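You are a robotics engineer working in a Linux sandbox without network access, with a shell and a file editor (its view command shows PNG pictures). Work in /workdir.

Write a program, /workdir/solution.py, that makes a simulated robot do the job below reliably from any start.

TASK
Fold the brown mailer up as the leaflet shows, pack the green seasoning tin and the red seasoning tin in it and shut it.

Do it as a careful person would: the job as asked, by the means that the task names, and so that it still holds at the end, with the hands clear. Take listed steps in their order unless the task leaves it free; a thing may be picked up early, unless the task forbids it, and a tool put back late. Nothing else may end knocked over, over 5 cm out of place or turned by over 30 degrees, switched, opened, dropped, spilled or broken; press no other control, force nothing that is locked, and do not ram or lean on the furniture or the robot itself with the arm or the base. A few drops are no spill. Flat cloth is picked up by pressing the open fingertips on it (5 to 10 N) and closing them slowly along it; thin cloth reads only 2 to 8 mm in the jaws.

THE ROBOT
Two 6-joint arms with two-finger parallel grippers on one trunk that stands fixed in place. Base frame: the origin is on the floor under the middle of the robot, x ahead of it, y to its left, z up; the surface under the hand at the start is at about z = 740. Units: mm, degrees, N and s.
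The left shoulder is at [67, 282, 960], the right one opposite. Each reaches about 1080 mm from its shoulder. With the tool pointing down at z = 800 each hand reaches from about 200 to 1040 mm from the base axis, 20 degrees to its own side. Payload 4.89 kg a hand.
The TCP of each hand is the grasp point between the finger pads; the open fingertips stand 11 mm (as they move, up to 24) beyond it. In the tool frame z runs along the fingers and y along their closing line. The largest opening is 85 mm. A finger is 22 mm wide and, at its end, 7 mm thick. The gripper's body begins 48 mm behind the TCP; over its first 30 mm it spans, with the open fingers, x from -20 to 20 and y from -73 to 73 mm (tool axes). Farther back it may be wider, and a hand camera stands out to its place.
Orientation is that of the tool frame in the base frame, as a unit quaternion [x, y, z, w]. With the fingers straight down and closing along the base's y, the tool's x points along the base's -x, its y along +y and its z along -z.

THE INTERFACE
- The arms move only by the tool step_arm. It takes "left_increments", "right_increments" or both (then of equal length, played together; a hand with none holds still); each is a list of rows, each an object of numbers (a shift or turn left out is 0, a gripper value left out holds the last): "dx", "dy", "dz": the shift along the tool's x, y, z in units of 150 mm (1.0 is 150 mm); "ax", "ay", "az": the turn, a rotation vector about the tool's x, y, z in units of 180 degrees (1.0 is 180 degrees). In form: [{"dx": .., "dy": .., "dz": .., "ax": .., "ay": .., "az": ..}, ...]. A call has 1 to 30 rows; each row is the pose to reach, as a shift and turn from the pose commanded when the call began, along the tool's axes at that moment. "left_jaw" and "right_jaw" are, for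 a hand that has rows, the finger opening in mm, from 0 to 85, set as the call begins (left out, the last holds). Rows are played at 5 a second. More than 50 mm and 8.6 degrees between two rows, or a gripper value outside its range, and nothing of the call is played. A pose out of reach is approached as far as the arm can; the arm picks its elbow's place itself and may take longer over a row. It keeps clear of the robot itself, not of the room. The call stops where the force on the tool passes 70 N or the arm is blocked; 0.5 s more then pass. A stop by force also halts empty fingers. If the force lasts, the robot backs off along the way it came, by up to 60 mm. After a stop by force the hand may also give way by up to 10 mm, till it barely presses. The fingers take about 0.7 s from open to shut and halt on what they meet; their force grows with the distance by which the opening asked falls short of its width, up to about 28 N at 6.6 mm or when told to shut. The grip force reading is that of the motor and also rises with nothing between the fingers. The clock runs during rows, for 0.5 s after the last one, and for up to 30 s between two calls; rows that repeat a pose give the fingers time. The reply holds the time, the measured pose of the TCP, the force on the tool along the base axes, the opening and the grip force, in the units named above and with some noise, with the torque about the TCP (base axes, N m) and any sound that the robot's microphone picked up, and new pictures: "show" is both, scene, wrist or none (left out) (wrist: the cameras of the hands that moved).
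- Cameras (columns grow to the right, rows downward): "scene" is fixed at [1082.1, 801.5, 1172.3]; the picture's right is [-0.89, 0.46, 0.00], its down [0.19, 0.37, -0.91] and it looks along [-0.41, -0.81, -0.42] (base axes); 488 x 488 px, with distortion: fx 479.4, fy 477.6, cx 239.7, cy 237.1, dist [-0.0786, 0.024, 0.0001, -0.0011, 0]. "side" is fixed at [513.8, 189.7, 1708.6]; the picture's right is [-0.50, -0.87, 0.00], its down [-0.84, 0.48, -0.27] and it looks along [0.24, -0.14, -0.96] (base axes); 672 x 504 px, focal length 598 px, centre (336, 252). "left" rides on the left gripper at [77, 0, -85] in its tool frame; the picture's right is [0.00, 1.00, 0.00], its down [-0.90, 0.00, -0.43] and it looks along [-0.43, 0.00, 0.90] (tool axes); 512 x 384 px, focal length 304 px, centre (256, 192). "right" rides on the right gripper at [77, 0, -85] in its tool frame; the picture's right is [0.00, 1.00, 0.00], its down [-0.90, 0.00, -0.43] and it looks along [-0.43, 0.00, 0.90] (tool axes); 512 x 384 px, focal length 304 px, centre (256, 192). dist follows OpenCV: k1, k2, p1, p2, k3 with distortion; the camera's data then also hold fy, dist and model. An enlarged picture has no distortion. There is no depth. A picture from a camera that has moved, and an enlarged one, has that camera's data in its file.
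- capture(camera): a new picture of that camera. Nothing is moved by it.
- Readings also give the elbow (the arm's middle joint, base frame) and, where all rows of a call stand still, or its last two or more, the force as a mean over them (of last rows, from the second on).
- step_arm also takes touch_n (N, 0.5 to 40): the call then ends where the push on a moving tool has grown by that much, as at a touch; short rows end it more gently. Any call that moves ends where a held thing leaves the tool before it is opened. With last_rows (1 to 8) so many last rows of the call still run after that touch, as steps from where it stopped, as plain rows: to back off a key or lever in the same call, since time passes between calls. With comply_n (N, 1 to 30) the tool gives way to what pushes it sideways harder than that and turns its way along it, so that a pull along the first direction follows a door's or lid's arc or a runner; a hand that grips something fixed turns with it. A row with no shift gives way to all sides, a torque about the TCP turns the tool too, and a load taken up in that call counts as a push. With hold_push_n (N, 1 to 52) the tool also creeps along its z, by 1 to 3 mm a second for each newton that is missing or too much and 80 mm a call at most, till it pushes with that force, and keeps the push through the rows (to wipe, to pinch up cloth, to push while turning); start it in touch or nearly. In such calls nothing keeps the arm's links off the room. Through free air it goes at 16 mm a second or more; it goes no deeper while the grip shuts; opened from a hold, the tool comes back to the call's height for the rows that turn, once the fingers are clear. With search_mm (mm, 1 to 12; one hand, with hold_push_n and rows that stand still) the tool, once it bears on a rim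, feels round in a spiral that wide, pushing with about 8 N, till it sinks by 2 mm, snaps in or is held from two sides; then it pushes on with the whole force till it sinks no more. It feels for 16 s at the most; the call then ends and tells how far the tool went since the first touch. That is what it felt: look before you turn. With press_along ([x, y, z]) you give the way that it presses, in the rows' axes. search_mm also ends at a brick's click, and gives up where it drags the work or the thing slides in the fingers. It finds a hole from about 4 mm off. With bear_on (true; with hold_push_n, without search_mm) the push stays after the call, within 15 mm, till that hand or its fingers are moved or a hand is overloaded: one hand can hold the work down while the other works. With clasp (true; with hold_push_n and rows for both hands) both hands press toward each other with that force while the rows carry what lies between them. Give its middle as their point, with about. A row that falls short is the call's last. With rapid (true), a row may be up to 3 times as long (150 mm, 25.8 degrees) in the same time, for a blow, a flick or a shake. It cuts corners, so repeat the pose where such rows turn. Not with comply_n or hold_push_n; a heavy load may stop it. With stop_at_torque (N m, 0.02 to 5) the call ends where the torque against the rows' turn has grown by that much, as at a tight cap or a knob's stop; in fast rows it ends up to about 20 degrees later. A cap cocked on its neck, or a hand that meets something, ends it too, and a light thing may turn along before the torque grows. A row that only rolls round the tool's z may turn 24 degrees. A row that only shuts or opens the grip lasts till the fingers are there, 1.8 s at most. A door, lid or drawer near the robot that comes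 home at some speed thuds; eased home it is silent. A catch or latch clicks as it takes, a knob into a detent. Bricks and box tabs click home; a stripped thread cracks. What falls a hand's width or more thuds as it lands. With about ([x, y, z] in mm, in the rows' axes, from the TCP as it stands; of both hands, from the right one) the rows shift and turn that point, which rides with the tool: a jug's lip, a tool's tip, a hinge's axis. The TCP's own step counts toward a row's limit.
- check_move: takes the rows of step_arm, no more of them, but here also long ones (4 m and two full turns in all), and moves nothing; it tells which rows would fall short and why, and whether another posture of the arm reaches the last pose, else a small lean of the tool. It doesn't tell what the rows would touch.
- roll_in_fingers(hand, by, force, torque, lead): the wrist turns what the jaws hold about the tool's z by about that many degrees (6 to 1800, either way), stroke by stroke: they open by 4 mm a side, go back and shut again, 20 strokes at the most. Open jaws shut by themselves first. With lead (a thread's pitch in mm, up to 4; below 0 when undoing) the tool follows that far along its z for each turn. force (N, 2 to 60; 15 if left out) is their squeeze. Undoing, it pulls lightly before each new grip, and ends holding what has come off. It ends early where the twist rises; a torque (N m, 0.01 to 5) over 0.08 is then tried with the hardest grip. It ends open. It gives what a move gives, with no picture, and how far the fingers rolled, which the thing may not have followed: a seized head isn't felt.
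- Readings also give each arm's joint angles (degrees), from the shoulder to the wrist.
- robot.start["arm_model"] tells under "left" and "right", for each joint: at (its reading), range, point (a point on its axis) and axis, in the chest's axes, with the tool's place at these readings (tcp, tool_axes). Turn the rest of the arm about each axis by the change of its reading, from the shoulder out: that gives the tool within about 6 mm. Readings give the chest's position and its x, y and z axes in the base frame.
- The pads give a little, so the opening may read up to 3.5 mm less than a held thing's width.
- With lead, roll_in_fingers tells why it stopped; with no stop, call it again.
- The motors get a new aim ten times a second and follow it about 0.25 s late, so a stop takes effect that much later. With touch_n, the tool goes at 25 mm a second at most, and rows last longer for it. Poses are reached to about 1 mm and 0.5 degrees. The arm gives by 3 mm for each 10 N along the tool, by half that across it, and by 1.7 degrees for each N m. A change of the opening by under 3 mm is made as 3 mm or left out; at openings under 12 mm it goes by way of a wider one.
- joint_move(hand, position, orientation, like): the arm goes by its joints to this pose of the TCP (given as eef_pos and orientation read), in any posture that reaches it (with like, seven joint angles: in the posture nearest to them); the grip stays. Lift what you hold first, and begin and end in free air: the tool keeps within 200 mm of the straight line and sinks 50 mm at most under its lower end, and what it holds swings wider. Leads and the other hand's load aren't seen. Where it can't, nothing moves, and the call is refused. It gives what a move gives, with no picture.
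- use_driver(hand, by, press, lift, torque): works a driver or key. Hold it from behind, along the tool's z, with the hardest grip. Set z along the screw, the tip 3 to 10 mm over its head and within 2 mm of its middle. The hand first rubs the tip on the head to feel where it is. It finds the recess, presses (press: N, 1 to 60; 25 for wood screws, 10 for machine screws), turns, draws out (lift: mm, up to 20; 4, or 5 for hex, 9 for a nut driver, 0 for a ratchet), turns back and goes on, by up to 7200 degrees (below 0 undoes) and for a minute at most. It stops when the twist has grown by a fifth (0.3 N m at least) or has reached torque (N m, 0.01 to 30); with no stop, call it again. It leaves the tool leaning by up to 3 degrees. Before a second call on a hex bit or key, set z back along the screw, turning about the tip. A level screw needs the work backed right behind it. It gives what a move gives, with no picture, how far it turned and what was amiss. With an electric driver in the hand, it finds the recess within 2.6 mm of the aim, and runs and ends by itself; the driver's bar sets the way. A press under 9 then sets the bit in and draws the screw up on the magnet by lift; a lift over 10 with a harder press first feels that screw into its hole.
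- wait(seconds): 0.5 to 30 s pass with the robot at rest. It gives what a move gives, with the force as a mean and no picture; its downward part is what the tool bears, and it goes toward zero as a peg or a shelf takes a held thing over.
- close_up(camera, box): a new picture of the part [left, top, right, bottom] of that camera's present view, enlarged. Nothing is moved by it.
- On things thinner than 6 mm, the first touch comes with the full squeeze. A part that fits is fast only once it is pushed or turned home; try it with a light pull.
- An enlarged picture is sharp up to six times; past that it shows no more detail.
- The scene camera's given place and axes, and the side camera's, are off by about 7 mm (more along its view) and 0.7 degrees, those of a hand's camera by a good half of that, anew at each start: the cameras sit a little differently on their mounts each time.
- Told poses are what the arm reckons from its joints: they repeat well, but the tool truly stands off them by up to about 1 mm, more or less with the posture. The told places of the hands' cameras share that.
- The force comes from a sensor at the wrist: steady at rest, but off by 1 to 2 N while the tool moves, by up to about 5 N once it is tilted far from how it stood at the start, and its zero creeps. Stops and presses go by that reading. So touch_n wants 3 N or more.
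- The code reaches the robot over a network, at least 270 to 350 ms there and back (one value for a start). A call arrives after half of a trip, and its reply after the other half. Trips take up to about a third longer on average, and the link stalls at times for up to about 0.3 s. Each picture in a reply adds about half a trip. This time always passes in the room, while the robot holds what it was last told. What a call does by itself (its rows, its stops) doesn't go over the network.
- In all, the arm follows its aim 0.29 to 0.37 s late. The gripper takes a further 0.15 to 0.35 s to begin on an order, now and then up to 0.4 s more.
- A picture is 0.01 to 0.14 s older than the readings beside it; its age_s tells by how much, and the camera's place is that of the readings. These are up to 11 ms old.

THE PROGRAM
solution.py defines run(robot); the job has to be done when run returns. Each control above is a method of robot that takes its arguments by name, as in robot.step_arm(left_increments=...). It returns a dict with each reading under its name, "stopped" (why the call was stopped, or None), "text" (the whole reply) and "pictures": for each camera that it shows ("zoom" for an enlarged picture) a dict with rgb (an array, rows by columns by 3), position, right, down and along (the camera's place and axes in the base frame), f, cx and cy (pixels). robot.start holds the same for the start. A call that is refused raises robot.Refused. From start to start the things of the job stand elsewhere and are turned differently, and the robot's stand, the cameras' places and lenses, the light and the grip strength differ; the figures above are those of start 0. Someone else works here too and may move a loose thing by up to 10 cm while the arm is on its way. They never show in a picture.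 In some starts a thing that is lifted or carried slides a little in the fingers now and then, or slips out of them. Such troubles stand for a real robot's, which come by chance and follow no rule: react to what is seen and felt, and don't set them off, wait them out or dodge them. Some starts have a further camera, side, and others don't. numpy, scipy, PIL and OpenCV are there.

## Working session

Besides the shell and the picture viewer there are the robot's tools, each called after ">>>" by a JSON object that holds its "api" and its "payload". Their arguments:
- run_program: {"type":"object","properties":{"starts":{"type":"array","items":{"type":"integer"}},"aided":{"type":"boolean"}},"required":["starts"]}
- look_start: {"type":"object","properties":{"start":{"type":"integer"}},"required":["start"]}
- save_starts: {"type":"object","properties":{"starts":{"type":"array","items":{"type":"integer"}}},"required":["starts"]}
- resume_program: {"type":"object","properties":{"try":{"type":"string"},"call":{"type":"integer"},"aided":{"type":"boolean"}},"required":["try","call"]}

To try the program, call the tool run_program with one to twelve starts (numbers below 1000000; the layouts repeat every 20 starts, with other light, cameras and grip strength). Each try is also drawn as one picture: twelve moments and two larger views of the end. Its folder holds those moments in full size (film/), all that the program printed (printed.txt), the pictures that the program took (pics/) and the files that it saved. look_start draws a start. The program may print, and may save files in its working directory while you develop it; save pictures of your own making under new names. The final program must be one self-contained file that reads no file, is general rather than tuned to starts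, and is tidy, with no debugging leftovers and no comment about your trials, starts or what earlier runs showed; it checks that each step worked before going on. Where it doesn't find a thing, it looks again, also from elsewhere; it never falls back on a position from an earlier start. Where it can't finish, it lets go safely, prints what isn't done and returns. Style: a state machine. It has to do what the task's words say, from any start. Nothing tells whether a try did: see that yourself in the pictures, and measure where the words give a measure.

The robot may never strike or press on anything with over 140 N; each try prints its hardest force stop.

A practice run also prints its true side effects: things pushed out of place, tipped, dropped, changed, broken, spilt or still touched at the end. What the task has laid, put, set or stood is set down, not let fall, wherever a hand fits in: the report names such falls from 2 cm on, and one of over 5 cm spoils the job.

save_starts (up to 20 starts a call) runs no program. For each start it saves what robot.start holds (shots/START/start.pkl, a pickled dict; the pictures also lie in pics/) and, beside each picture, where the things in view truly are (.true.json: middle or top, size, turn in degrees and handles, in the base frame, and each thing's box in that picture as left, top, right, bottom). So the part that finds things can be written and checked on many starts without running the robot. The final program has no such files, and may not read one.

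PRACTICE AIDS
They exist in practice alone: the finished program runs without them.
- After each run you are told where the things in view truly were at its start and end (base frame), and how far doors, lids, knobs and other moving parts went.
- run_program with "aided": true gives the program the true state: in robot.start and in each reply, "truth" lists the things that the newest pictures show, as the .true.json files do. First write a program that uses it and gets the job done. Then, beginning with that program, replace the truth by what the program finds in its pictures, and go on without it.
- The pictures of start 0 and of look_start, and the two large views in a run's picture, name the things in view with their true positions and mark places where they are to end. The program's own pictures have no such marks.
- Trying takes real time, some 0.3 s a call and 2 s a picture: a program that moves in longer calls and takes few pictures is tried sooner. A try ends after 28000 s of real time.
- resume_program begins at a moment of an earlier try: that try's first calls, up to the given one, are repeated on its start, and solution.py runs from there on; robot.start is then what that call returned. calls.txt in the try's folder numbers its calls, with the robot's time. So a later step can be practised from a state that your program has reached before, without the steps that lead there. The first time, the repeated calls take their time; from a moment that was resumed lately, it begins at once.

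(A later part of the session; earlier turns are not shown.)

```bash
cd /workdir && cat src/g_look.py src/d_fit.py
```

```text
# ---------------------------------------------------------------- looking

class Eyes:
    """Takes pictures with the hands' cameras and finds the things in them."""

    def __init__(self, rig):
        self.rig = rig
        self.mounts, self.grey = {}, {}
        self.figure = MailerFigure()
        self.fixes, self.doubt = np.zeros((2, 6)), np.tile(np.repeat((4.0, 0.45), 3), 2)
        for hand in HANDS:
            picture = Picture(hand, rig.readings["pictures"][hand], rig.pose(hand), [])
            self.mounts[hand] = inverse(picture.tcp) @ picture.told
            self.grey[hand] = np.zeros(3)
            self.lens = picture.f, picture.centre

    def capture(self, hand):
        data = self.rig.call("capture", camera=hand)["pictures"][hand]
        picture = Picture(hand, data, self.rig.pose(hand), [self.rig.balls(arm) for arm in HANDS])
        picture.balance(self.grey[hand])
        picture.camera = picture.told @ nudge(self.fixes[HANDS.index(hand)])
        return picture

    def survey(self, views, blocks):
        """Pictures from high up, in directions (heading towards the hand's own side, tilt)."""
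        pictures = []
        for hand in HANDS:
            self.rig.go_by(hand, max(1120 - self.rig.aim[hand][2, 3], 2) * Z)
        for hand in HANDS:
            side, own = self.rig.arms[hand].side, []
            for heading, tilt in views:
                ahead = vec(cos(heading), side * sin(heading), 0)
                pose = tool(vec(440, 310 * side, 1250) + 60 * ahead, ahead * sin(tilt) - Z * cos(tilt), -ahead, 85)
                self.rig.fly(hand, pose, blocks, jaw=85)
                own.append(self.capture(hand))
            cast = neutral(own)
            self.grey[hand] = self.grey[hand] + cast
            for picture in own:
                picture.balance(cast)
            pictures += own
        return pictures

    def viewpoint(self, hand, points, wish, blocks, others, tried):
        """A new pose from which a camera sees most of some points, best from the direction `wish`, and its merit."""
        rig, mount = self.rig, self.mounts[hand]
        middle, poses = (points.min(0) + points.max(0) + points.mean(0)) / 3, []
        tilts = (-75, -60, -45, -28, -12, 0, 11, 22)
        for bearing, tilt, far in itertools.product(range(0, 360, 20), tilts, (250, 320, 390, 460)):
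            aside = vec(cos(bearing), sin(bearing), 0)
            pose = tool((0, 0, 0), -aside * sin(tilt) - Z * cos(tilt), aside)
            poses.append(shift(middle - place(pose @ mount, far * unit((0, -0.17, 1)))) @ pose)
        poses = np.array(poses)
        joints, room = rig.arms[hand].solve(poses)
        good = (room > 12) & (rig.clearance(hand, joints, rig.opening(hand), blocks, others) > 30)
        if not good.any():
            return None, -np.inf
        poses, joints = poses[good], joints[good]
        cameras = poses @ mount
        local = place(inverse(cameras), points)
        pixels = local[..., :2] / np.maximum(local[..., 2:], 1) * self.lens[0]
        seen = (abs(pixels) < self.lens[1] - 22).all(2)
        own = hand_balls(rig.opening(hand))[:12]
        for centres, radii in ((place(inverse(mount), own[:, :3])[None], own[:, 3]),
                               (place(inverse(cameras), others[0]), others[1])):
            rays = local / np.linalg.norm(local, axis=2, keepdims=True)
            ahead = rays @ np.swapaxes(centres, 1, 2)
            seen &= ~((ahead > 0) & ((centres ** 2).sum(2)[:, None] - ahead ** 2 < radii ** 2)).any(2)
        away = cameras[:, :3, 3] - middle
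        far = np.linalg.norm(away, axis=1)
        merit = (1.4 * seen.mean(1) - 0.5 * np.linalg.norm(away / far[:, None] - unit(wish), axis=1) - far / 900
                 - abs(joints - rig.joints(hand)).max(1) / 1200)
        for eye in tried:
            merit -= 0.5 * np.exp(-(np.linalg.norm(cameras[:, :3, 3] - eye, axis=1) / 110) ** 2)
        return poses[merit.argmax()], merit.max()

    def look(self, hands, points, wish, blocks, tried, coming=None):
        """Take a picture of some points with the hand that gets the best view.

        `tried` collects the camera's places, and `coming` holds the other arm's balls on the way that it's to take.
        """
        rig, views = self.rig, []
        for hand in hands:
            idle = other(hand)
            others = coming or rig.balls_at(idle, rig.aim[idle] if idle in rig.busy else rig.resting[idle])
            views.append((*self.viewpoint(hand, points, wish, blocks, others, tried), hand))
        pose, _, hand = max(views, key=lambda view: view[1])
        if pose is None:
            raise NoWay("no hand gets a view of the work")
        tried.append((pose @ self.mounts[hand])[:3, 3])
        rig.transfer(hand, pose, blocks)
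        return self.capture(hand)

    def layout(self):
        """The table, the leaflet, the blank and the board. More pictures are taken until all are found."""
        pictures, blocks, missing = [], [], None
        for views in (((60, 15), (0, 22), (-55, 10)), ((-100, 0), (-25, 18), (30, 20), (100, 0))):
            pictures += self.survey(views, blocks)
            corner, sure = seek_table(Chart(pictures, TABLE, (650, 100), 900, 8))
            table = lying(corner)
            chart = Chart(pictures, TABLE + CARD, (650, 100), 950, 5, table)
            (leaflet, clear), (blank, plain) = seek_leaflet(chart, table), seek_blank(chart)
            board, white = seek_board(Chart(pictures, TABLE + BOARD[2], (650, 100), 750, 5, table))
            scores = {"table": sure / 0.85, "leaflet": clear / 1.3, "blank": plain / 0.58, "board": white / 0.6}
            missing = [name for name, score in scores.items() if score < 1]
            if not missing:
                return table, lying(leaflet), blank, board
        raise Trouble("not found: " + ", ".join(missing))

    def mailer_fit(self, pictures, box, folds, loose=(), firm=()):
        names = self.figure.NAMES[1:]
        spreads = [15 if name in loose else 0.4 if name in firm or name not in folds else 2.5 for name in names]
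        images = [np.log(cv2.GaussianBlur(picture.rgb, (0, 0), 0.7) + 20) for picture in pictures]
        return Fit([Sight(picture, image, 0.004) for picture, image in zip(pictures, images)], self.figure, box,
                   [folds.get(name, 0.0) for name in names], np.r_[8, 8, 0, 0, 0, 3, self.doubt, spreads])

    def calibrate(self, pictures, box):
        """Find how the cameras sit on their mounts from pictures of the flat blank. Returns the blank's pose."""
        fit = self.mailer_fit(pictures, box, {})
        fit.spreads[18:] = 0
        values = fit.settle(fit.expected, (6, 5, 4, 3, 2, 1.5, 1.2, 1.2))
        if fit.quality(values, 800) < 0.5:
            raise Trouble("the pictures of the blank do not agree")
        self.fixes += values[6:18].reshape(2, 6)
        self.doubt = np.tile(np.repeat((0.6, 0.08), 3), 2)
        return fit.pose(values)

    def mailer(self, pictures, box, folds, outcomes, firm, doubt):
        """The mailer's pose, how plainly it is seen (1 is enough), and the folds that the outcomes leave open."""
        names = self.figure.NAMES[1:]
        loose = [name for name in names if any(name in outcome for outcome in outcomes)]
        joints = np.array([[{**folds, **outcome}.get(name, 0.0) for name in names] for outcome in outcomes or [{}]])
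        fit = self.mailer_fit(pictures, box, folds, loose, firm)
        values = max((fit.settle(fit.locate(angles, doubt), (3, 2, 2)) for angles in joints), key=fit.merit)
        for index in map(names.index, loose):
            angles = np.arange(joints[:, index].min() - 24, joints[:, index].max() + 25, 2)
            values = fit.sweep(values, 18 + index, angles)
        values = fit.settle(values, (2, 1.5, 1.2, 1.2))
        found = {name: values[18 + names.index(name)] for name in loose}
        return fit.pose(values), fit.quality(values, 100 * len(pictures)) / 0.56, found

    def board(self, picture, pose, doubt):
        """The board's pose, and how plainly it is seen."""
        fit = Fit([Sight(picture, brown(picture.colours), 0.04)], Slab(BOARD, 15), pose, [],
                  np.r_[8, 8, 0, 0, 0, 4, self.doubt])
        values = fit.settle(fit.locate([], doubt), (2, 1.5, 1.2))
        return fit.pose(values), fit.quality(values, 50) / 0.56

    def tin_fit(self, picture, colour, pose, spreads):
        picture.open = framed(np.ones_like(picture.open))
        sight = Sight(picture, tinted(colour)(picture.colours), 0.03)
        return Fit([sight], Slab(TIN, 12, LABEL), pose, [], np.r_[spreads, self.doubt])

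    def tin(self, picture, colour, pose, doubt):
        """The pose of a tin that lies at about the height of a pose, and how plainly it is seen."""
        spot, score = seek_tin(Chart([picture], pose[2, 3] + TIN[2], pose[:3, 3], 200 + 60 * doubt, 2), colour)
        fit = self.tin_fit(picture, colour, lying(alike(spot, spot_of(pose)), pose[2, 3]), (5, 5, 0, 0, 0, 4))
        values = fit.settle(fit.expected, (5, 4, 3, 2, 1.5, 1.2))
        return fit.pose(values), min(score / 0.4, fit.quality(values, 60) / 0.4)

    def held_tin(self, picture, colour):
        """The TCP's pose in the frame of the tin that it holds, which may have slid between the fingers."""
        fit = self.tin_fit(picture, colour, picture.tcp @ inverse(TIN_GRIP), (1, 8, 6, 12, 5, 1.5))
        slips = itertools.product([0], range(-18, 19, 6), (-8, 0), range(-24, 25, 12), (-10, 0, 10))
        values = max((fit.settle(np.r_[slip, np.zeros(13)], (6, 4, 3, 2)) for slip in slips), key=fit.merit)
        values = fit.settle(values, (2, 1.5, 1.5))
        return inverse(fit.pose(values)) @ picture.tcp, fit.quality(values, 60) / 0.4


# ---------------------------------------------------------------- fitting a thing's edges to pictures

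class Sight:
    """The sharp lines of an image, sorted by their direction. Soft ones, like the wood's grain, are left out."""

    TURNS = 12

    def __init__(self, picture, image, grain):
        self.picture = picture
        image = image.reshape(image.shape[:2] + (-1,)).astype(np.float32)
        fine = image - cv2.GaussianBlur(image, (0, 0), 3).reshape(image.shape)
        down, right = np.gradient(fine, axis=(0, 1))
        ys, xs = np.mgrid[-7:8, -7:8]
        self.lines = np.zeros((self.TURNS,) + image.shape[:2], np.float32)
        for index, angle in enumerate(np.arange(self.TURNS) * 180 / self.TURNS):
            across, along = xs * cos(angle) + ys * sin(angle), ys * cos(angle) - xs * sin(angle)
            streak = np.exp(-along ** 2 / 20 - across ** 2).astype(np.float32)
            slope = (right * cos(angle) + down * sin(angle)).astype(np.float32)
            steady = cv2.filter2D(slope, -1, streak / streak.sum()).reshape(image.shape)
            energy = (steady ** 2).sum(2) + 0.3 * cv2.filter2D((slope ** 2).sum(2), -1, streak / streak.sum())
            energy = cv2.GaussianBlur(energy, (0, 0), 1.0)
            level = np.log(energy + max(grain ** 2, 1.5 * np.median(energy[picture.open])))
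            self.lines[index] = np.tanh(np.maximum(level - cv2.GaussianBlur(level, (0, 0), 4), 0) / 0.7) * picture.open

    def turns(self, normals):
        return np.round(np.arctan2(normals[:, 1], normals[:, 0]) / np.pi * self.TURNS).astype(int) % self.TURNS

    def read(self, turns, pixels):
        """The strength of the lines at pixels (n x any x 2) that run in the n directions."""
        places = [np.broadcast_to(turns[:, None], pixels.shape[:2]), pixels[..., 1] - 0.5, pixels[..., 0] - 0.5]
        return ndimage.map_coordinates(self.lines, places, order=1)


def along_outline(corners, spacing):
    """Points on an outline, and the directions out of it there."""
    corners = np.c_[corners, np.zeros(len(corners))]
    winding = np.sign(np.cross(corners, np.roll(corners, -1, 0))[:, 2].sum())
    points, outs = [], []
    for a, b in zip(corners, np.roll(corners, -1, 0)):
        count = round(np.linalg.norm(b - a) / spacing)
        points += [a + (b - a) * (k + 0.5) / count for k in range(count)]
        outs += [np.cross(unit(b - a), Z) * winding for _ in range(count)]
    return np.array(points).reshape(-1, 3), np.array(outs).reshape(-1, 3)


class MailerFigure:
    """The mailer's cut edges, creases and slots. Its parts are the panels, and its joints are their creases."""

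    NAMES = list(PANELS)

    def __init__(self):
        self.labels = np.full((1200, 1200), -1, np.int32)
        for index, name in enumerate(self.NAMES):
            cv2.fillPoly(self.labels, [np.round((np.array(PANELS[name][3]) + 300) * 2).astype(np.int32)], index)
        self.parents = np.array([self.NAMES.index(PANELS[name][0] or name) for name in self.NAMES])
        rows = []
        for index, name in enumerate(self.NAMES):
            points, outs = along_outline(PANELS[name][3], 6)
            for point, out, beyond in zip(points, outs, self.label(points + outs)):
                if beyond < 0 or self.parents[beyond] != index:
                    rows.append((index, point + CARD / 2 * Z, out, index and beyond == self.parents[index]))
        rows += [(0, vec(86 * a, y * b, 1.2 * CARD), X, False) for a in SIDES for b in SIDES for y in (20, 25, 31, 36)]
        self.part, self.points, self.outs, self.crease = (np.array(column) for column in zip(*rows))
        self.crease = self.crease.astype(bool)

    def label(self, points):
        cells = np.clip((points[..., :2] + 300) * 2 + 0.5, 0, 1199).astype(int)
        return self.labels[cells[..., 1], cells[..., 0]]

    def parts(self, joints):
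        return np.array(list(panel_poses(dict(zip(self.NAMES[1:], joints))).values()))

    def edges(self, parts, eye):
        """What an eye sees: the part of each point, its flat place, the edge's direction and its weight."""
        own, parent = parts[self.part], parts[self.parents[self.part]]
        points = (own[:, :3, :3] @ self.points[..., None])[..., 0] + own[:, :3, 3]
        view = ((eye - points)[:, None] @ own[:, :3, :3])[:, 0]
        beside = (parent[:, None, :3, 2] @ own[:, :3, :3])[:, 0]
        hollow = (view[:, 2] > 0) & ((view * beside).sum(1) > 0)
        corner = (Z + beside) / np.maximum(1 + beside[:, 2:], 0.8) * np.where(hollow, 1.0, -0.85)[:, None]
        face = np.outer(np.sign(view[:, 2]) * ((view * self.outs).sum(1) < 0), Z)
        flat = self.points + CARD / 2 * np.where(self.crease[:, None], corner, face)
        weights = np.where(self.crease, (beside[:, 2] < 0.8) * np.where(hollow, 0.4, 0.8), 1.0)
        backs = inverse(parts)
        ends, starts = place(backs, points), place(backs, eye[None])
        part = (CARD / 2 - starts[..., 2]) / (ends[..., 2] - starts[..., 2] + 1e-9)
        indices = np.arange(len(parts))[:, None]
        hit = (self.label(starts + (ends - starts) * np.clip(part, 0, 1)[..., None]) == indices) & (part > 0)
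        hit &= (part < 1 - 1.5 / np.linalg.norm(view, axis=1)) & (indices != self.part)
        seen = (weights > 0) & ~hit.any(0)
        return self.part[seen], flat[seen], np.cross(Z, self.outs)[seen], weights[seen]


class Slab:
    """The outline of a flat rigid thing, as it stands out from what is around it, and maybe a label on its top."""

    def __init__(self, size, radius, label=None):
        self.height = size[2]
        self.points, self.outs = along_outline(rounded(*size[:2], radius), 4)
        self.label = along_outline(rounded(*label, 0.1), 4) if label else (np.zeros((0, 3)), np.zeros((0, 3)))

    def parts(self, joints):
        return np.eye(4)[None]

    def edges(self, parts, eye):
        far = ((eye - self.points) * self.outs).sum(1) < 0
        points = np.vstack([self.points + np.outer(far * self.height, Z), self.label[0] + self.height * Z])
        outs = np.vstack([self.outs, self.label[1]])
        return np.zeros(len(points), int), points, np.cross(Z, outs), np.ones(len(points))


def nudge(values):
    """The pose of a small shift and turn."""
    pose = shift(values[:3])
    pose[:3, :3] = Rotation.from_rotvec(np.radians(values[3:6])).as_matrix()
    return pose


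class Fit:
    """Lays a figure over the lines of some sights.

    Its values are six changes of the pose, six of each hand's camera, and the figure's joints. Each is expected
    within its spread of where it begins.
    """

    MISS = 0.25

    def __init__(self, sights, figure, pose, joints, spreads):
        self.sights, self.figure, self.base = sights, figure, pose
        self.expected, self.spreads = np.r_[np.zeros(18), joints], np.asarray(spreads, float)

    def pose(self, values):
        return self.base @ nudge(values)

    def viewer(self, sight, values):
        """The camera, seen from the thing."""
        first = 6 + 6 * HANDS.index(sight.picture.hand)
        return inverse(self.pose(values)) @ sight.picture.camera @ nudge(values[first:first + 6])

    def outline(self, sight, values, parts):
        """The visible edge points, with their pixels, the edges' normals in the picture and their weights."""
        camera = self.viewer(sight, values)
        part, flat, tangents, weights = self.figure.edges(parts, camera[:3, 3])
        both = sight.picture.pixels(place(parts[part], np.stack([flat, flat + tangents], 1)), camera)
        run = both[:, 1] - both[:, 0]
        length = np.linalg.norm(run, axis=1) + 1e-9
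        weights = weights * np.minimum(length / np.median(length), 1) if len(part) else weights
        return part, flat, both[:, 0], run[:, ::-1] * (1, -1) / length[:, None], weights

    def evidence(self, values):
        """For each part of the figure: how much of its edges is in sight, and how much of that is found."""
        parts = self.figure.parts(values[18:])
        shown, found = np.zeros((2, len(parts)))
        for sight in self.sights:
            part, _, pixels, normals, weights = self.outline(sight, values, parts)
            weights = weights * (sight.picture.sample(sight.picture.open, pixels) > 0.99)
            shown += np.bincount(part, weights, len(parts))
            found += np.bincount(part, weights * sight.read(sight.turns(normals), pixels[:, None])[:, 0], len(parts))
        return shown, found

    def quality(self, values, least):
        """The share of the visible edges that is found, of at least so many points."""
        shown, found = self.evidence(values)
        return found.sum() / max(shown.sum(), least)

    def merit(self, values):
        shown, found = self.evidence(values)
        doubt = ((values - self.expected)[6:] / np.maximum(self.spreads[6:], 1e-6)) ** 2
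        return found.sum() - self.MISS * shown.sum() - 0.3 * doubt.sum()

    def settle(self, values, widths, rigid=False):
        """Pull the edges onto the lines within ever smaller widths (pixels)."""
        free = np.flatnonzero(self.spreads[:18] if rigid else self.spreads)
        values, expected, offsets = values.copy(), np.r_[values[:6], self.expected[6:]], np.arange(-9.0, 10.0)
        for width in widths:
            parts = self.figure.parts(values[18:])
            trials = values + 0.05 * np.eye(len(values))[free]
            shapes = [self.figure.parts(trial[18:]) if index >= 18 else parts for index, trial in zip(free, trials)]
            stiffness = np.diag(self.spreads[free] ** -2.0)
            pull = stiffness @ (expected - values)[free]
            for sight in self.sights:
                part, flat, pixels, normals, weights = self.outline(sight, values, parts)
                window = np.exp(-0.5 * (offsets / width) ** 2)
                across = pixels[:, None] + offsets[:, None] * normals[:, None]
                near = sight.read(sight.turns(normals), across) ** 2 * window
                weights = weights * near.sum(1) / (near.sum(1) + 0.6) / (3 + width ** 2) / 3
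                moved = [sight.picture.pixels(place(shape[part], flat[:, None])[:, 0], self.viewer(sight, trial))
                         for shape, trial in zip(shapes, trials)]
                slopes = ((np.array(moved) - pixels) * normals).sum(2) / 0.05
                stiffness += slopes * weights @ slopes.T
                pull += slopes @ (weights * (near @ offsets) / (near.sum(1) + 1e-6)) * (1 + 1.5 / width ** 2)
            values[free] += np.linalg.solve(stiffness, pull)
        return values

    def sweep(self, values, index, angles):
        """The best of some angles for one joint."""
        trials = np.tile(values, (len(angles), 1))
        trials[:, index] = angles
        return max([values, *trials], key=self.merit)

    def elsewhere(self, joints, reach, swing, count):
        """The likeliest places of the thing after it has been pushed over the table."""
        sight, parts = self.sights[0], self.figure.parts(joints)
        camera = self.viewer(sight, self.expected)
        part, flat, tangents, weights = self.figure.edges(parts, camera[:3, 3])
        pick = slice(None, None, len(part) // 170 + 1)
        pairs, weights = place(parts[part], np.stack([flat, flat + tangents], 1))[pick], weights[pick]
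        cell = 7 * np.linalg.norm(camera[:3, 3]) / sight.picture.f
        wide = (ndimage.maximum_filter(sight.lines, (1, 7, 7)) - 1.6 * self.MISS) * sight.picture.open
        steps, yaws = np.arange(-(reach // cell), reach // cell + 1) * cell, np.arange(-swing, swing + 1, 3)
        shifts = np.stack(np.meshgrid(steps, steps, [0], indexing="ij"), -1).reshape(-1, 1, 3)
        scores = []
        for yaw in yaws:
            turned = place(turn(Z, yaw), pairs)
            run = np.diff(sight.picture.pixels(turned, camera), axis=1)[:, 0]
            at = np.clip(sight.picture.pixels(turned[:, 0] + shifts, camera), 0, vec(*wide.shape[:0:-1]) - 1)
            scores.append(wide[sight.turns(run[:, ::-1] * (1, -1)), at[..., 1].astype(int), at[..., 0].astype(int)])
        scores = np.reshape(np.array(scores) @ weights, (len(yaws), len(steps), len(steps)))
        peaks = np.argwhere(scores == ndimage.maximum_filter(scores, 3))
        peaks = peaks[np.argsort(-scores[tuple(peaks.T)])[:count]]
        return [vec(steps[a], steps[b], 0, 0, 0, yaws[yaw]) for yaw, a, b in peaks]

    def locate(self, joints, doubt):
        """Find the thing's pose for these joints. The greater the doubt, the farther off it is sought."""
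        still = np.r_[np.zeros(18), joints]
        found = [self.settle(still, widths, rigid=True) for widths in ((2, 2, 1.5), (4, 3, 2, 1.5))]
        for pose in self.elsewhere(joints, 130 + 40 * doubt, min(39 * (1 + doubt), 180), 5):
            found.append(self.settle(np.r_[pose, still[6:]], (4, 3, 2, 1.5), rigid=True))
        return max(found, key=lambda values: self.merit(values) - min(np.linalg.norm(values[:6]) / 3, 4))
```

```bash
cd /workdir && cat src/e_ways.py src/c_mailer.py; cat mk.py; ls runs | tail -8; ls dev | tail
```

```text
# ---------------------------------------------------------------- the hands' ways, in the mailer's frame
# All are written for a hand that works on the right side while the other holds from the left.

def sided(poses, side):
    """Poses as they are (side 1) or mirrored to the left side (side -1)."""
    return np.diag([side, 1, 1, 1]) @ np.asarray(poses) @ np.diag([1, side, 1, 1])


def flank(point, push, opening=20.0, lean=0.0):
    """The fingers' flat side looks along `push`, with its lower edge at a point."""
    return tool(point, push * sin(lean) - Z * cos(lean), -push, opening, x=-11)


def underside(hinge, out, length, angle):
    """A point on the lower face of a panel that is folded up by an angle."""
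    return hinge + (out * cos(angle) + Z * sin(angle)) * length + (out * sin(angle) - Z * cos(angle)) * CARD / 2


def pusher(panel, spot, tilt, bearing):
    """Shut fingers that lean against a spot of a panel's outer face; the bearing runs from the right to the front."""
    normal, point = -panel[:3, 2], place(panel, spot)
    up = vec(cos(bearing) * sin(tilt), -sin(bearing) * sin(tilt), cos(tilt))
    pose = tool(point, -up, np.cross(np.cross(up, Z), -up))
    corners = [(x, side * y, z) for x in (-11, 11) for side in (-1, 1) for y, z in ((6.5, 24.2), (13, 12))]
    return shift(-normal * ((place(pose, corners) - point) @ normal).min()) @ pose


def astride(x, z, y, tilt=0.0, lean=0.0, opening=0.0, twist=90.0):
    """The leading fingertip is at (x, y, z); twisted by 90 degrees, the fingers close across the side wall."""
    pose = turn(X, lean) @ turn(Y, tilt) @ turn(Z, -twist) @ tool((0, 0, 0), -Z, X, opening)
    tip = place(pose, (-11 * cos(twist), opening / 2 * sin(twist), tip_reach(opening)))
    return shift(vec(x, y, z) - tip) @ pose


def slanted(x, y, tilt, camera):
    """Shut fingers that come down on the card from the left."""
    return tool((x, y, CARD), vec(sin(tilt), 0, -cos(tilt)), camera * Y, y=-6.5 * camera)


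class Hold:
    """How one hand keeps the mailer in place: its pose, its opening, and how it comes and goes."""

    def __init__(self, pose, opening, force, back, pinch=False):
        self.pose, self.opening, self.force, self.pinch = pose, opening, force, pinch
        self.near = pose if pinch else shift(10 * Z) @ pose
        self.entry = self.near @ shift(0, 0, -back)


# A pinched wall creeps through the fingers. The low hold ends with a fingertip on the floor; the high one, which
# leans clear of a folded wing, has to be renewed before the palm comes down on the wall.
HOLDS = {
    "floor": Hold(slanted(-45, 25, 50, 1), 0, 35, 50),
    "lid": Hold(slanted(-35, 160, 50, -1), 0, 35, 50),
    "flap": Hold(tool((-152, 0, CARD), vec(sin(55), 0, -cos(55)), Z, 70, x=-11), 70, 32, 40),
    "inside": Hold(slanted(-45, -12, 38, -1), 0, 35, 130),
    "low wall": Hold(sided(astride(80, 14, 4, lean=25, opening=20), -1), 20, 35, 85, pinch=True),
    "high wall": Hold(sided(astride(80, 33, 13, lean=36, opening=20), -1), 20, 35, 70, pinch=True),
    "edge": Hold(tool((-94.8, -5, 66), vec(sin(28), 0, -cos(28)), -X, 50, x=-3), 50, 30, 40),
}


class Edge:
    """A free edge of the flat blank that is pushed up to start a crease."""

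    def __init__(self, hinge, out, length, angle, force):
        self.hinge, self.out, self.length, self.angle, self.force = vec(*hinge, CARD / 2), out, length, angle, force

    def at(self, angle, beyond=0.0, above=0.0):
        return flank(underside(self.hinge, self.out, self.length + beyond, angle) + above * Z, -self.out)


EDGES = {"front": Edge((-35, -54), -Y, 63, 42, 16), "tuck": Edge((-20, 221.5), Y, 56, 42, 16),
         "side": Edge((160, 0), X, 63.5, 60, 12)}


def behind(angle, radius, lean):
    """Under the lid, which takes the back wall along."""
    return flank((-30, 54 + radius * cos(angle), CARD / 2 + radius * sin(angle)), -Y, lean=lean)


def on_wall(end, angle, off=0.0):
    """Against the back wall (end 1) or the front wall (end -1) at a fold angle."""
    lean = np.clip((135 - angle) * 0.75, 0, 50) if end > 0 else np.clip((115 - angle) * 0.5, 10, 25)
    return flank(underside(vec(-30, 54 * end, CARD / 2), end * Y, 50, angle) + off * end * Y, -end * Y, lean=lean)


UNDER_LID = ([flank((-30, y, z), -Y, lean=lean) for y, z, lean in
              ((286, 22, 0), (283, 10, 20), (273, 10, 20), (270, 14, 25), (265, 20, 30))]
             + [behind(angle, 205, 30) for angle in (8, 12, 16, 20)])
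LID_OVER = ([behind(angle, 200, 30) for angle in (25, 35, 45)]
            + [behind(angle, 196, np.clip(125 - angle, 0, 30)) for angle in range(55, 136, 10)])
UNDER_FRONT = [flank((-30, -y, z), Y, lean=lean) for y, z, lean in
               ((128, 20, 0), (124, 8, 15), (112, 9, 18), (107, 14, 22), (98, 22, 25), (88, 32, 25))]


def ear_way(end, wall=88.0):
    """Round an ear of the back wall (end 1) or the front wall (end -1), from bent back to well folded in."""
    if end > 0:
        steps = ((-48, 42, -45, 17), (-25, 42, -45, 17), (5, 42, -38, 17), (30, 40, -20, 17), (60, 37, 5, 19),
                 (90, 33, 30, 23), (120, 28, 50, 27), (145, 25, 68, 29), (162, 25, 72, 29))
    else:
        steps = ((-48, 30, 80, 17), (-25, 30, 80, 17), (5, 30, 70, 17), (30, 30, 50, 17), (60, 28, 25, 19),
                 (90, 25, 0, 23), (120, 23, -15, 28), (145, 22, -20, 30), (165, 22, -22, 30))
    name = ("back ear" if end > 0 else "front ear", 1)
    way = [pusher(panel_poses({"front": wall, "back": wall, name: angle})[name],
                  (126 if angle < 70 else 123, end * (54 + height), 0), tilt, bearing)
           for angle, tilt, bearing, height in steps]
    return [shift((70, 10, 50) if end > 0 else (0, 0, 70)) @ way[0]] + way


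def raised(angle):
    """Under the side flap, which goes up as a whole."""
    part = np.clip((angle - 22) / 38, 0, 1)
    return astride(86.3 + 120 * cos(angle), 120 * sin(angle) - 24, -14 * part, 18, 12 * part, 20, twist=0)


SIDE_UP = ([astride(x, 7.5, 0, 15, 0, 20, twist=0) for x in (230, 215)]
           + [raised(angle) for angle in (18, 22, 27, 33, 40, 50, 60, 70, 78)])
ROLL = [(astride(*step), step[-1]) for step in
        ((104, 96, -12, 25, 14, 20), (80, 92, -10, 30, 16, 20), (66, 90, -8, 30, 18, 60), (43, 80, -4, 30, 20, 60),
         (40, 68, 0, 22, 25, 60), (46, 52, 8, 12, 31, 50), (58, 37, 18, 3, 38, 37), (67, 27, 26, 0, 44, 28))]
SQUEEZE = astride(91, 27, 26, lean=44)
BOXED = {"front": 90, "back": 90,
         **{(name, side): 90 for name in ("front ear", "back ear", "outer", "top", "inner") for side in (-1, 1)}}
SHUT = {**BOXED, "lid": 90, "tuck": 90, ("wing", 1): 90, ("wing", -1): 90}


def wing_way(lid):
    """Round a wing of the standing lid."""
    steps = ((-25, 45, -28), (0, 45, -25), (30, 45, -8), (60, 45, 12), (90, 42, 35), (120, 40, 52), (150, 40, 62),
             (178, 40, 68))
    way = [pusher(panel_poses({**BOXED, "lid": lid, ("wing", 1): angle})["wing", 1], (115.3, 167, 0), tilt, bearing)
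           for angle, tilt, bearing in steps]
    return [shift(55, 0, 10) @ way[0]] + way


def on_tuck(lid, tuck, opening=3.0):
    """The fingers have the tuck flap between them."""
    panel = panel_poses({**BOXED, "lid": lid, "tuck": tuck})["tuck"]
    return panel @ tool((20, 243.5, CARD / 2), vec(-sin(25), -cos(25), 0), vec(cos(25), -sin(25), 0), opening)


TUCK_OVER = ((-15, 50), (-30, 80), (-40, 105), (-45, 120))


def on_lid(lid, back, lean, opening):
    """The rear fingertip is on the lid, `back` from the tuck flap's crease."""
    point = place(panel_poses({**BOXED, "lid": lid})["lid"], (20, 221.5 - back, 0))
    return tool(point - vec(0, cos(lean), sin(lean)) * opening / 2, vec(0, sin(lean), -cos(lean)), X, opening)


LID_DOWN = ((-24, 18, -20, 85), (0, 20, -15, 85), (20, 22, -15, 85), (40, 22, -15, 85))
TUCK_IN = ((40, 22, -15, 44), (44, 24, 0, 44), (46, 30, 12, 44), (48, 38, 18, 44), (55, 39, 22, 44), (61, 40, 27, 44),
           (68, 40, 29, 44), (68, 34, 18, 44))
LID_HOME = ((72, 28, 10, 44), (77, 22, 0, 44), (83, 22, 0, 44), (87, 22, 0, 44), (90, 22, 0, 44), (92, 22, 0, 44))
SLOT = 37.0
TIN_GRIP = tool((0, 3, 5 + 11 * sin(15)), vec(0, sin(15), -cos(15)), -Y, TIN[0])


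def tin_rest(x, above=0.0, y=5.5):
    """Where a tin is set down: tilted, so that the hand stays clear of the side wall."""
    tilt = 14 * x / SLOT
    return shift(x, y, CARD + above + TIN[0] / 2 * abs(sin(tilt))) @ turn(Y, -tilt)


TIN_IN = [shift(0, -112, 85), shift(0, -10, 80), shift(0, 0, 70), shift(0, 1, 30)]
TIN_LOAD = np.c_[place(inverse(TIN_GRIP), [(x, y, 12) for x in (-15, 15) for y in (-34, 0, 34)]), [17] * 6]
TIN_OUTLINE = np.c_[rounded(*TIN[:2], 12), np.zeros(16)]
CARRY_OUTLINE = np.vstack([TIN_OUTLINE + 30 * Z, [(x, y, 150) for x in (-75, 75) for y in (-70, -25, 20)]])
FLOOR_PRESS = tool((0, -8, CARD), -Z, -Y, 80)
LEANING_PRESS = tool((0, -2, CARD), vec(0, sin(22), -cos(22)), -Y, 80, x=11)
BOARD_PRESS = tool((0, 0, BOARD[2]), -Z, -Y, 70)
HALF_TURN = turn(Z, 180)


# ---------------------------------------------------------------- the things

CARD = 3.0
TIN = vec(54, 94, 18)
LABEL = (40, 78)
BOARD = vec(120, 190, 7)
TABLE_DEPTH = 770.0


def mirrored(half):
    """A symmetric outline from its right half."""
    return half + [(-x, y) for x, y in reversed(half)]


def rounded(width, length, radius):
    """The outline of a rectangle with round corners."""
    return [(np.sign(cos(a + 45)) * (width / 2 - radius) + radius * cos(a + b),
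             np.sign(sin(a + 45)) * (length / 2 - radius) + radius * sin(a + b))
            for a in (0, 90, 180, 270) for b in (0, 30, 60, 90)]


def blank_panels():
    """name: (parent, a point on the crease, the way out from it, outline), as the blank lies flat.

    The mailer's frame has x to the right, y towards the lid and its origin on the table under the floor's middle.
    Side 1 is the right one and side -1 the left one.
    """
    panels = {
        "floor": (None, (0, 0), Y, mirrored([(93.3, -54), (93.3, 54)])),
        "front": ("floor", (0, -54), -Y, mirrored([(0.1, -107), (7, -110), (10, -117), (90, -117), (90, -54)])),
        "back": ("floor", (0, 54), Y, mirrored([(90, 54), (90, 117)])),
        "lid": ("back", (0, 117), Y, mirrored([(82.3, 117), (82.3, 221.5)])),
        "tuck": ("lid", (0, 221.5), Y, mirrored([(77, 221.5), (77, 257.5), (74.3, 267.5), (67, 274.8), (57, 277.5)])),
    }
    ear = [(90, 57), (135, 57), (139.5, 61), (139.5, 98.5), (115, 113), (90, 115)]
    inner = [(163.2, 51.3), (223.5, 48.5), (223.5, 38), (226, 37), (226, 20), (223.5, 19)]
    wing = [(82.3, 118.5), (94.3, 122), (104.3, 128.3), (114.3, 137), (124.3, 149), (135.4, 162), (135.4, 195),
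            (82.3, 213.5)]
    for side in (-1, 1):
        for name, parent, crease, outline in (
                ("front ear", "front", 90, [(x, -y) for x, y in ear]),
                ("back ear", "back", 90, ear),
                ("outer", "floor", 93.3, [(93.3, 55.5), (156.3, 55.5), (156.3, -55.5), (93.3, -55.5)]),
                ("top", ("outer", side), 156.3, [(156.3, 51.3), (163.2, 51.3), (163.2, -51.3), (156.3, -51.3)]),
                ("inner", ("top", side), 163.2, inner + [(x, -y) for x, y in reversed(inner)]),
                ("wing", "lid", 82.3, wing)):
            panels[name, side] = (parent, (side * crease, 0), side * X, [(side * x, y) for x, y in outline])
    return panels


PANELS = blank_panels()


def panel_poses(folds):
    """Where each panel has gone from its flat place, for these fold angles."""
    poses = {}
    for name, (parent, crease, out, _) in PANELS.items():
        fold = turn(np.cross(out, Z), folds.get(name, 0.0), (*crease, CARD / 2))
        poses[name] = poses[parent] @ fold if parent else np.eye(4)
    return poses


def panel_blocks(pose, folds):
    """The mailer as obstacles."""
    return [block(pose @ panel, (*np.min(PANELS[name][3], 0), 0), (*np.max(PANELS[name][3], 0), CARD))
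            for name, panel in panel_poses(folds).items()]


def inland(table, points):
    """How far points lie inside the table's edges.

    The table's frame has its origin at the front right corner, x along the front edge and y towards the wall.
    """
    local = place(inverse(table), points)
    return np.minimum(np.minimum(-local[..., 0], local[..., 1]), TABLE_DEPTH - local[..., 1])


def room_blocks(table, leaflet):
    """The wall, its shelf and the leaflet as obstacles."""
    return [block(table, (-2000, TABLE_DEPTH, -700), (800, TABLE_DEPTH + 300, 1500)),
            block(table, (-2000, TABLE_DEPTH - 260, 530), (100, TABLE_DEPTH, 1000)),
            block(leaflet @ turn(X, -27), (-210, 0, 0), (210, 20, 297)),
            block(leaflet, (-210, 50, 0), (210, 195, 110))]
#!/usr/bin/env python3
"""mk.py final | mk.py [truth] [last=N] [tries=N] [resume=RUN:CALL[:NSTATES],...] [extra dev files]"""
import sys,glob,pickle
a=sys.argv[1:]; o=dict(x.split('=') for x in a if '=' in x)
s=''.join(open(f).read() for f in sorted(glob.glob('/workdir/src/*.py')))
if 'final' not in a:
    r=None
    if 'resume' in o:
        r=[]
        for one in o['resume'].split(','):
            run,c,*last=one.split(':'); S=pickle.load(open(sorted(glob.glob('/workdir/runs/'+run+'*'))[0]+'/saved.pkl','rb')); k,d=pickle.loads(S[int(c)])
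            d.pop('margins',None); d['last']=k+int(last[0]) if last else 99; r.append(pickle.dumps((k,d)))
    s+='\nRESUME=%r\nLAST=%s\nTRIES=%s\nLOUD=%s\n'%(r,o.get('last',99),o.get('tries',6),o.get('loud',int('resume' in o)))+open('/workdir/dev/aid.py').read()
    if 'truth' in a: s+=open('/workdir/dev/truth_eyes.py').read()
    for f in a:
        if '=' not in f and f!='truth': s+=open('/workdir/dev/'+f+'.py').read()
open('/workdir/solution.py','w').write(s); exec(compile(s,'solution.py','exec'),{}); print(len(s.splitlines()),'lines')
085_start45
085_start51
085_start53
085_start54
085_start55
086_start23
087_start23
088_start23
off.py
p1.py
p2.py
p3.py
p4.py
p5.py
s1.py
trace.py
truth_eyes.py
x_bot.py
```

```bash
cd /workdir && grep -n "def pack" -A42 tmp/src_084/h_job.py | tail -46; grep -n "see\|mailer\|held" runs/088_start23/notes.txt | head -80
```

```text
653-            self.slots[colour] = np.sign(corners[:, 0].mean()) * SLOT
654-        return colour in self.slots
655-
656:    def pack(self, colour):
657-        rig, hand = self.rig, self.stations["pack"][1]
658-        self.bring_mailer("pack")
659-        self.release()
660-        self.see_board([hand])
661-        self.see_tin(colour, [hand], glance=colour not in self.tins)
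662-        if self.packed(colour):
663-            return
664-        x = -SLOT if SLOT in self.slots.values() else SLOT
665-        way = np.array(TIN_IN + [tin_rest(x, 8, y=2), tin_rest(x, 6)])
666-        self.pick(colour, hand)
667-        for _ in range(4):
668-            rig.transfer(hand, self.box @ way[0] @ TIN_GRIP, self.blocks(), step=30)
669-            with rig.staying(hand):
670-                side = rig.arms[other(hand)].side * self.box[1, 0] * 2
671-                if self.see_mailer([other(hand)], side, coming=rig.balls_at(hand, self.box @ way @ TIN_GRIP)) < MOVED:
672-                    break
673-        grip, plain = self.eyes.held_tin(self.eyes.capture(hand), colour)
674-        if plain < FAIR or rig.opening(hand) < TIN[0] - 6:
675-            raise Trouble("the tin is not seen in the hand")
676-        if gap(grip, TIN_GRIP)[0] > 10 or gap(grip, TIN_GRIP)[1] > 8:
677-            raise Trouble("the tin has slid in the fingers")
678-        self.set_down(hand, self.box @ way @ grip)
679-        self.tins[colour] = self.box @ shift(x, 5, CARD)
680-        self.see_mailer([hand], height=1.6)
681-        self.see_tin(colour, [hand], glance=True)
682-        if not self.packed(colour):
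683-            raise Trouble("the tin does not lie in its place")
684-
685-    def shut(self):
686-        """One fingertip brings the lid down while the other guides the tuck flap behind the front wall."""
687-        rig = self.rig
688-        hand, side, at = self.prepare("shut")
689-        start = shift(6 * Y) @ on_lid(min(self.fold("back") + self.fold("lid") - 96, -10), *LID_DOWN[0][1:])
690-        rig.transfer(hand, at(start @ shift(0, 0, -45)), self.blocks(), jaw=85)
691-        self.expect({"lid": 90, "tuck": 90}, {"lid": 54, "tuck": 60})
692-        rig.go(hand, at(start), step=15)
693-        rig.go(hand, at([on_lid(*step) for step in LID_DOWN[1:]]), step=12)
694-        for step in TUCK_IN + LID_HOME:
695-            rig.go(hand, [at(on_lid(*step))] * 2, step=6, angle=5, jaw=step[3])
696-        rig.wait(12)
697-        rig.go_by(hand, 80 * Z, step=10)
698-        self.release()
2:  !! 599 stopped in row 4 (left hand): the held thing left the tool; the comman
4:trouble (pack the green tin): the left hand was stopped: stopped in row 4 (left hand): the held thing left the tool; the commanded pose is now the measured one
6:    626 mailer q0.84 
7:    626 held_tin q2.24 [ 1.2 -1.3 -1.3  0.3  0.2 -0. ]
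12:    647 mailer q0.86 
13:    647 held_tin q2.26 [ 1.6  1.6 -2.1  0.1  0.4  0.2]
18:    665 mailer q0.87 
19:    665 held_tin q2.26 [ 1.5  3.  -2.2 -0.2  0.5 -0.3]
23:  !! 691 stopped in row 4 (left hand): the held thing left the tool; the comman
25:trouble (pack the red tin): the left hand was stopped: stopped in row 4 (left hand): the held thing left the tool; the commanded pose is now the measured one
27:    709 mailer q0.88 
28:    709 held_tin q2.08 [ 1.1 -2.6 -1.   0.   0.3 -0.6]
32:    729 mailer q1.39  prior off 89 
33:    772 mailer q1.51 li=92(89) tu=110(91)
34:    774 mailer2 q1.53 li=90(89) tu=112(91)
```

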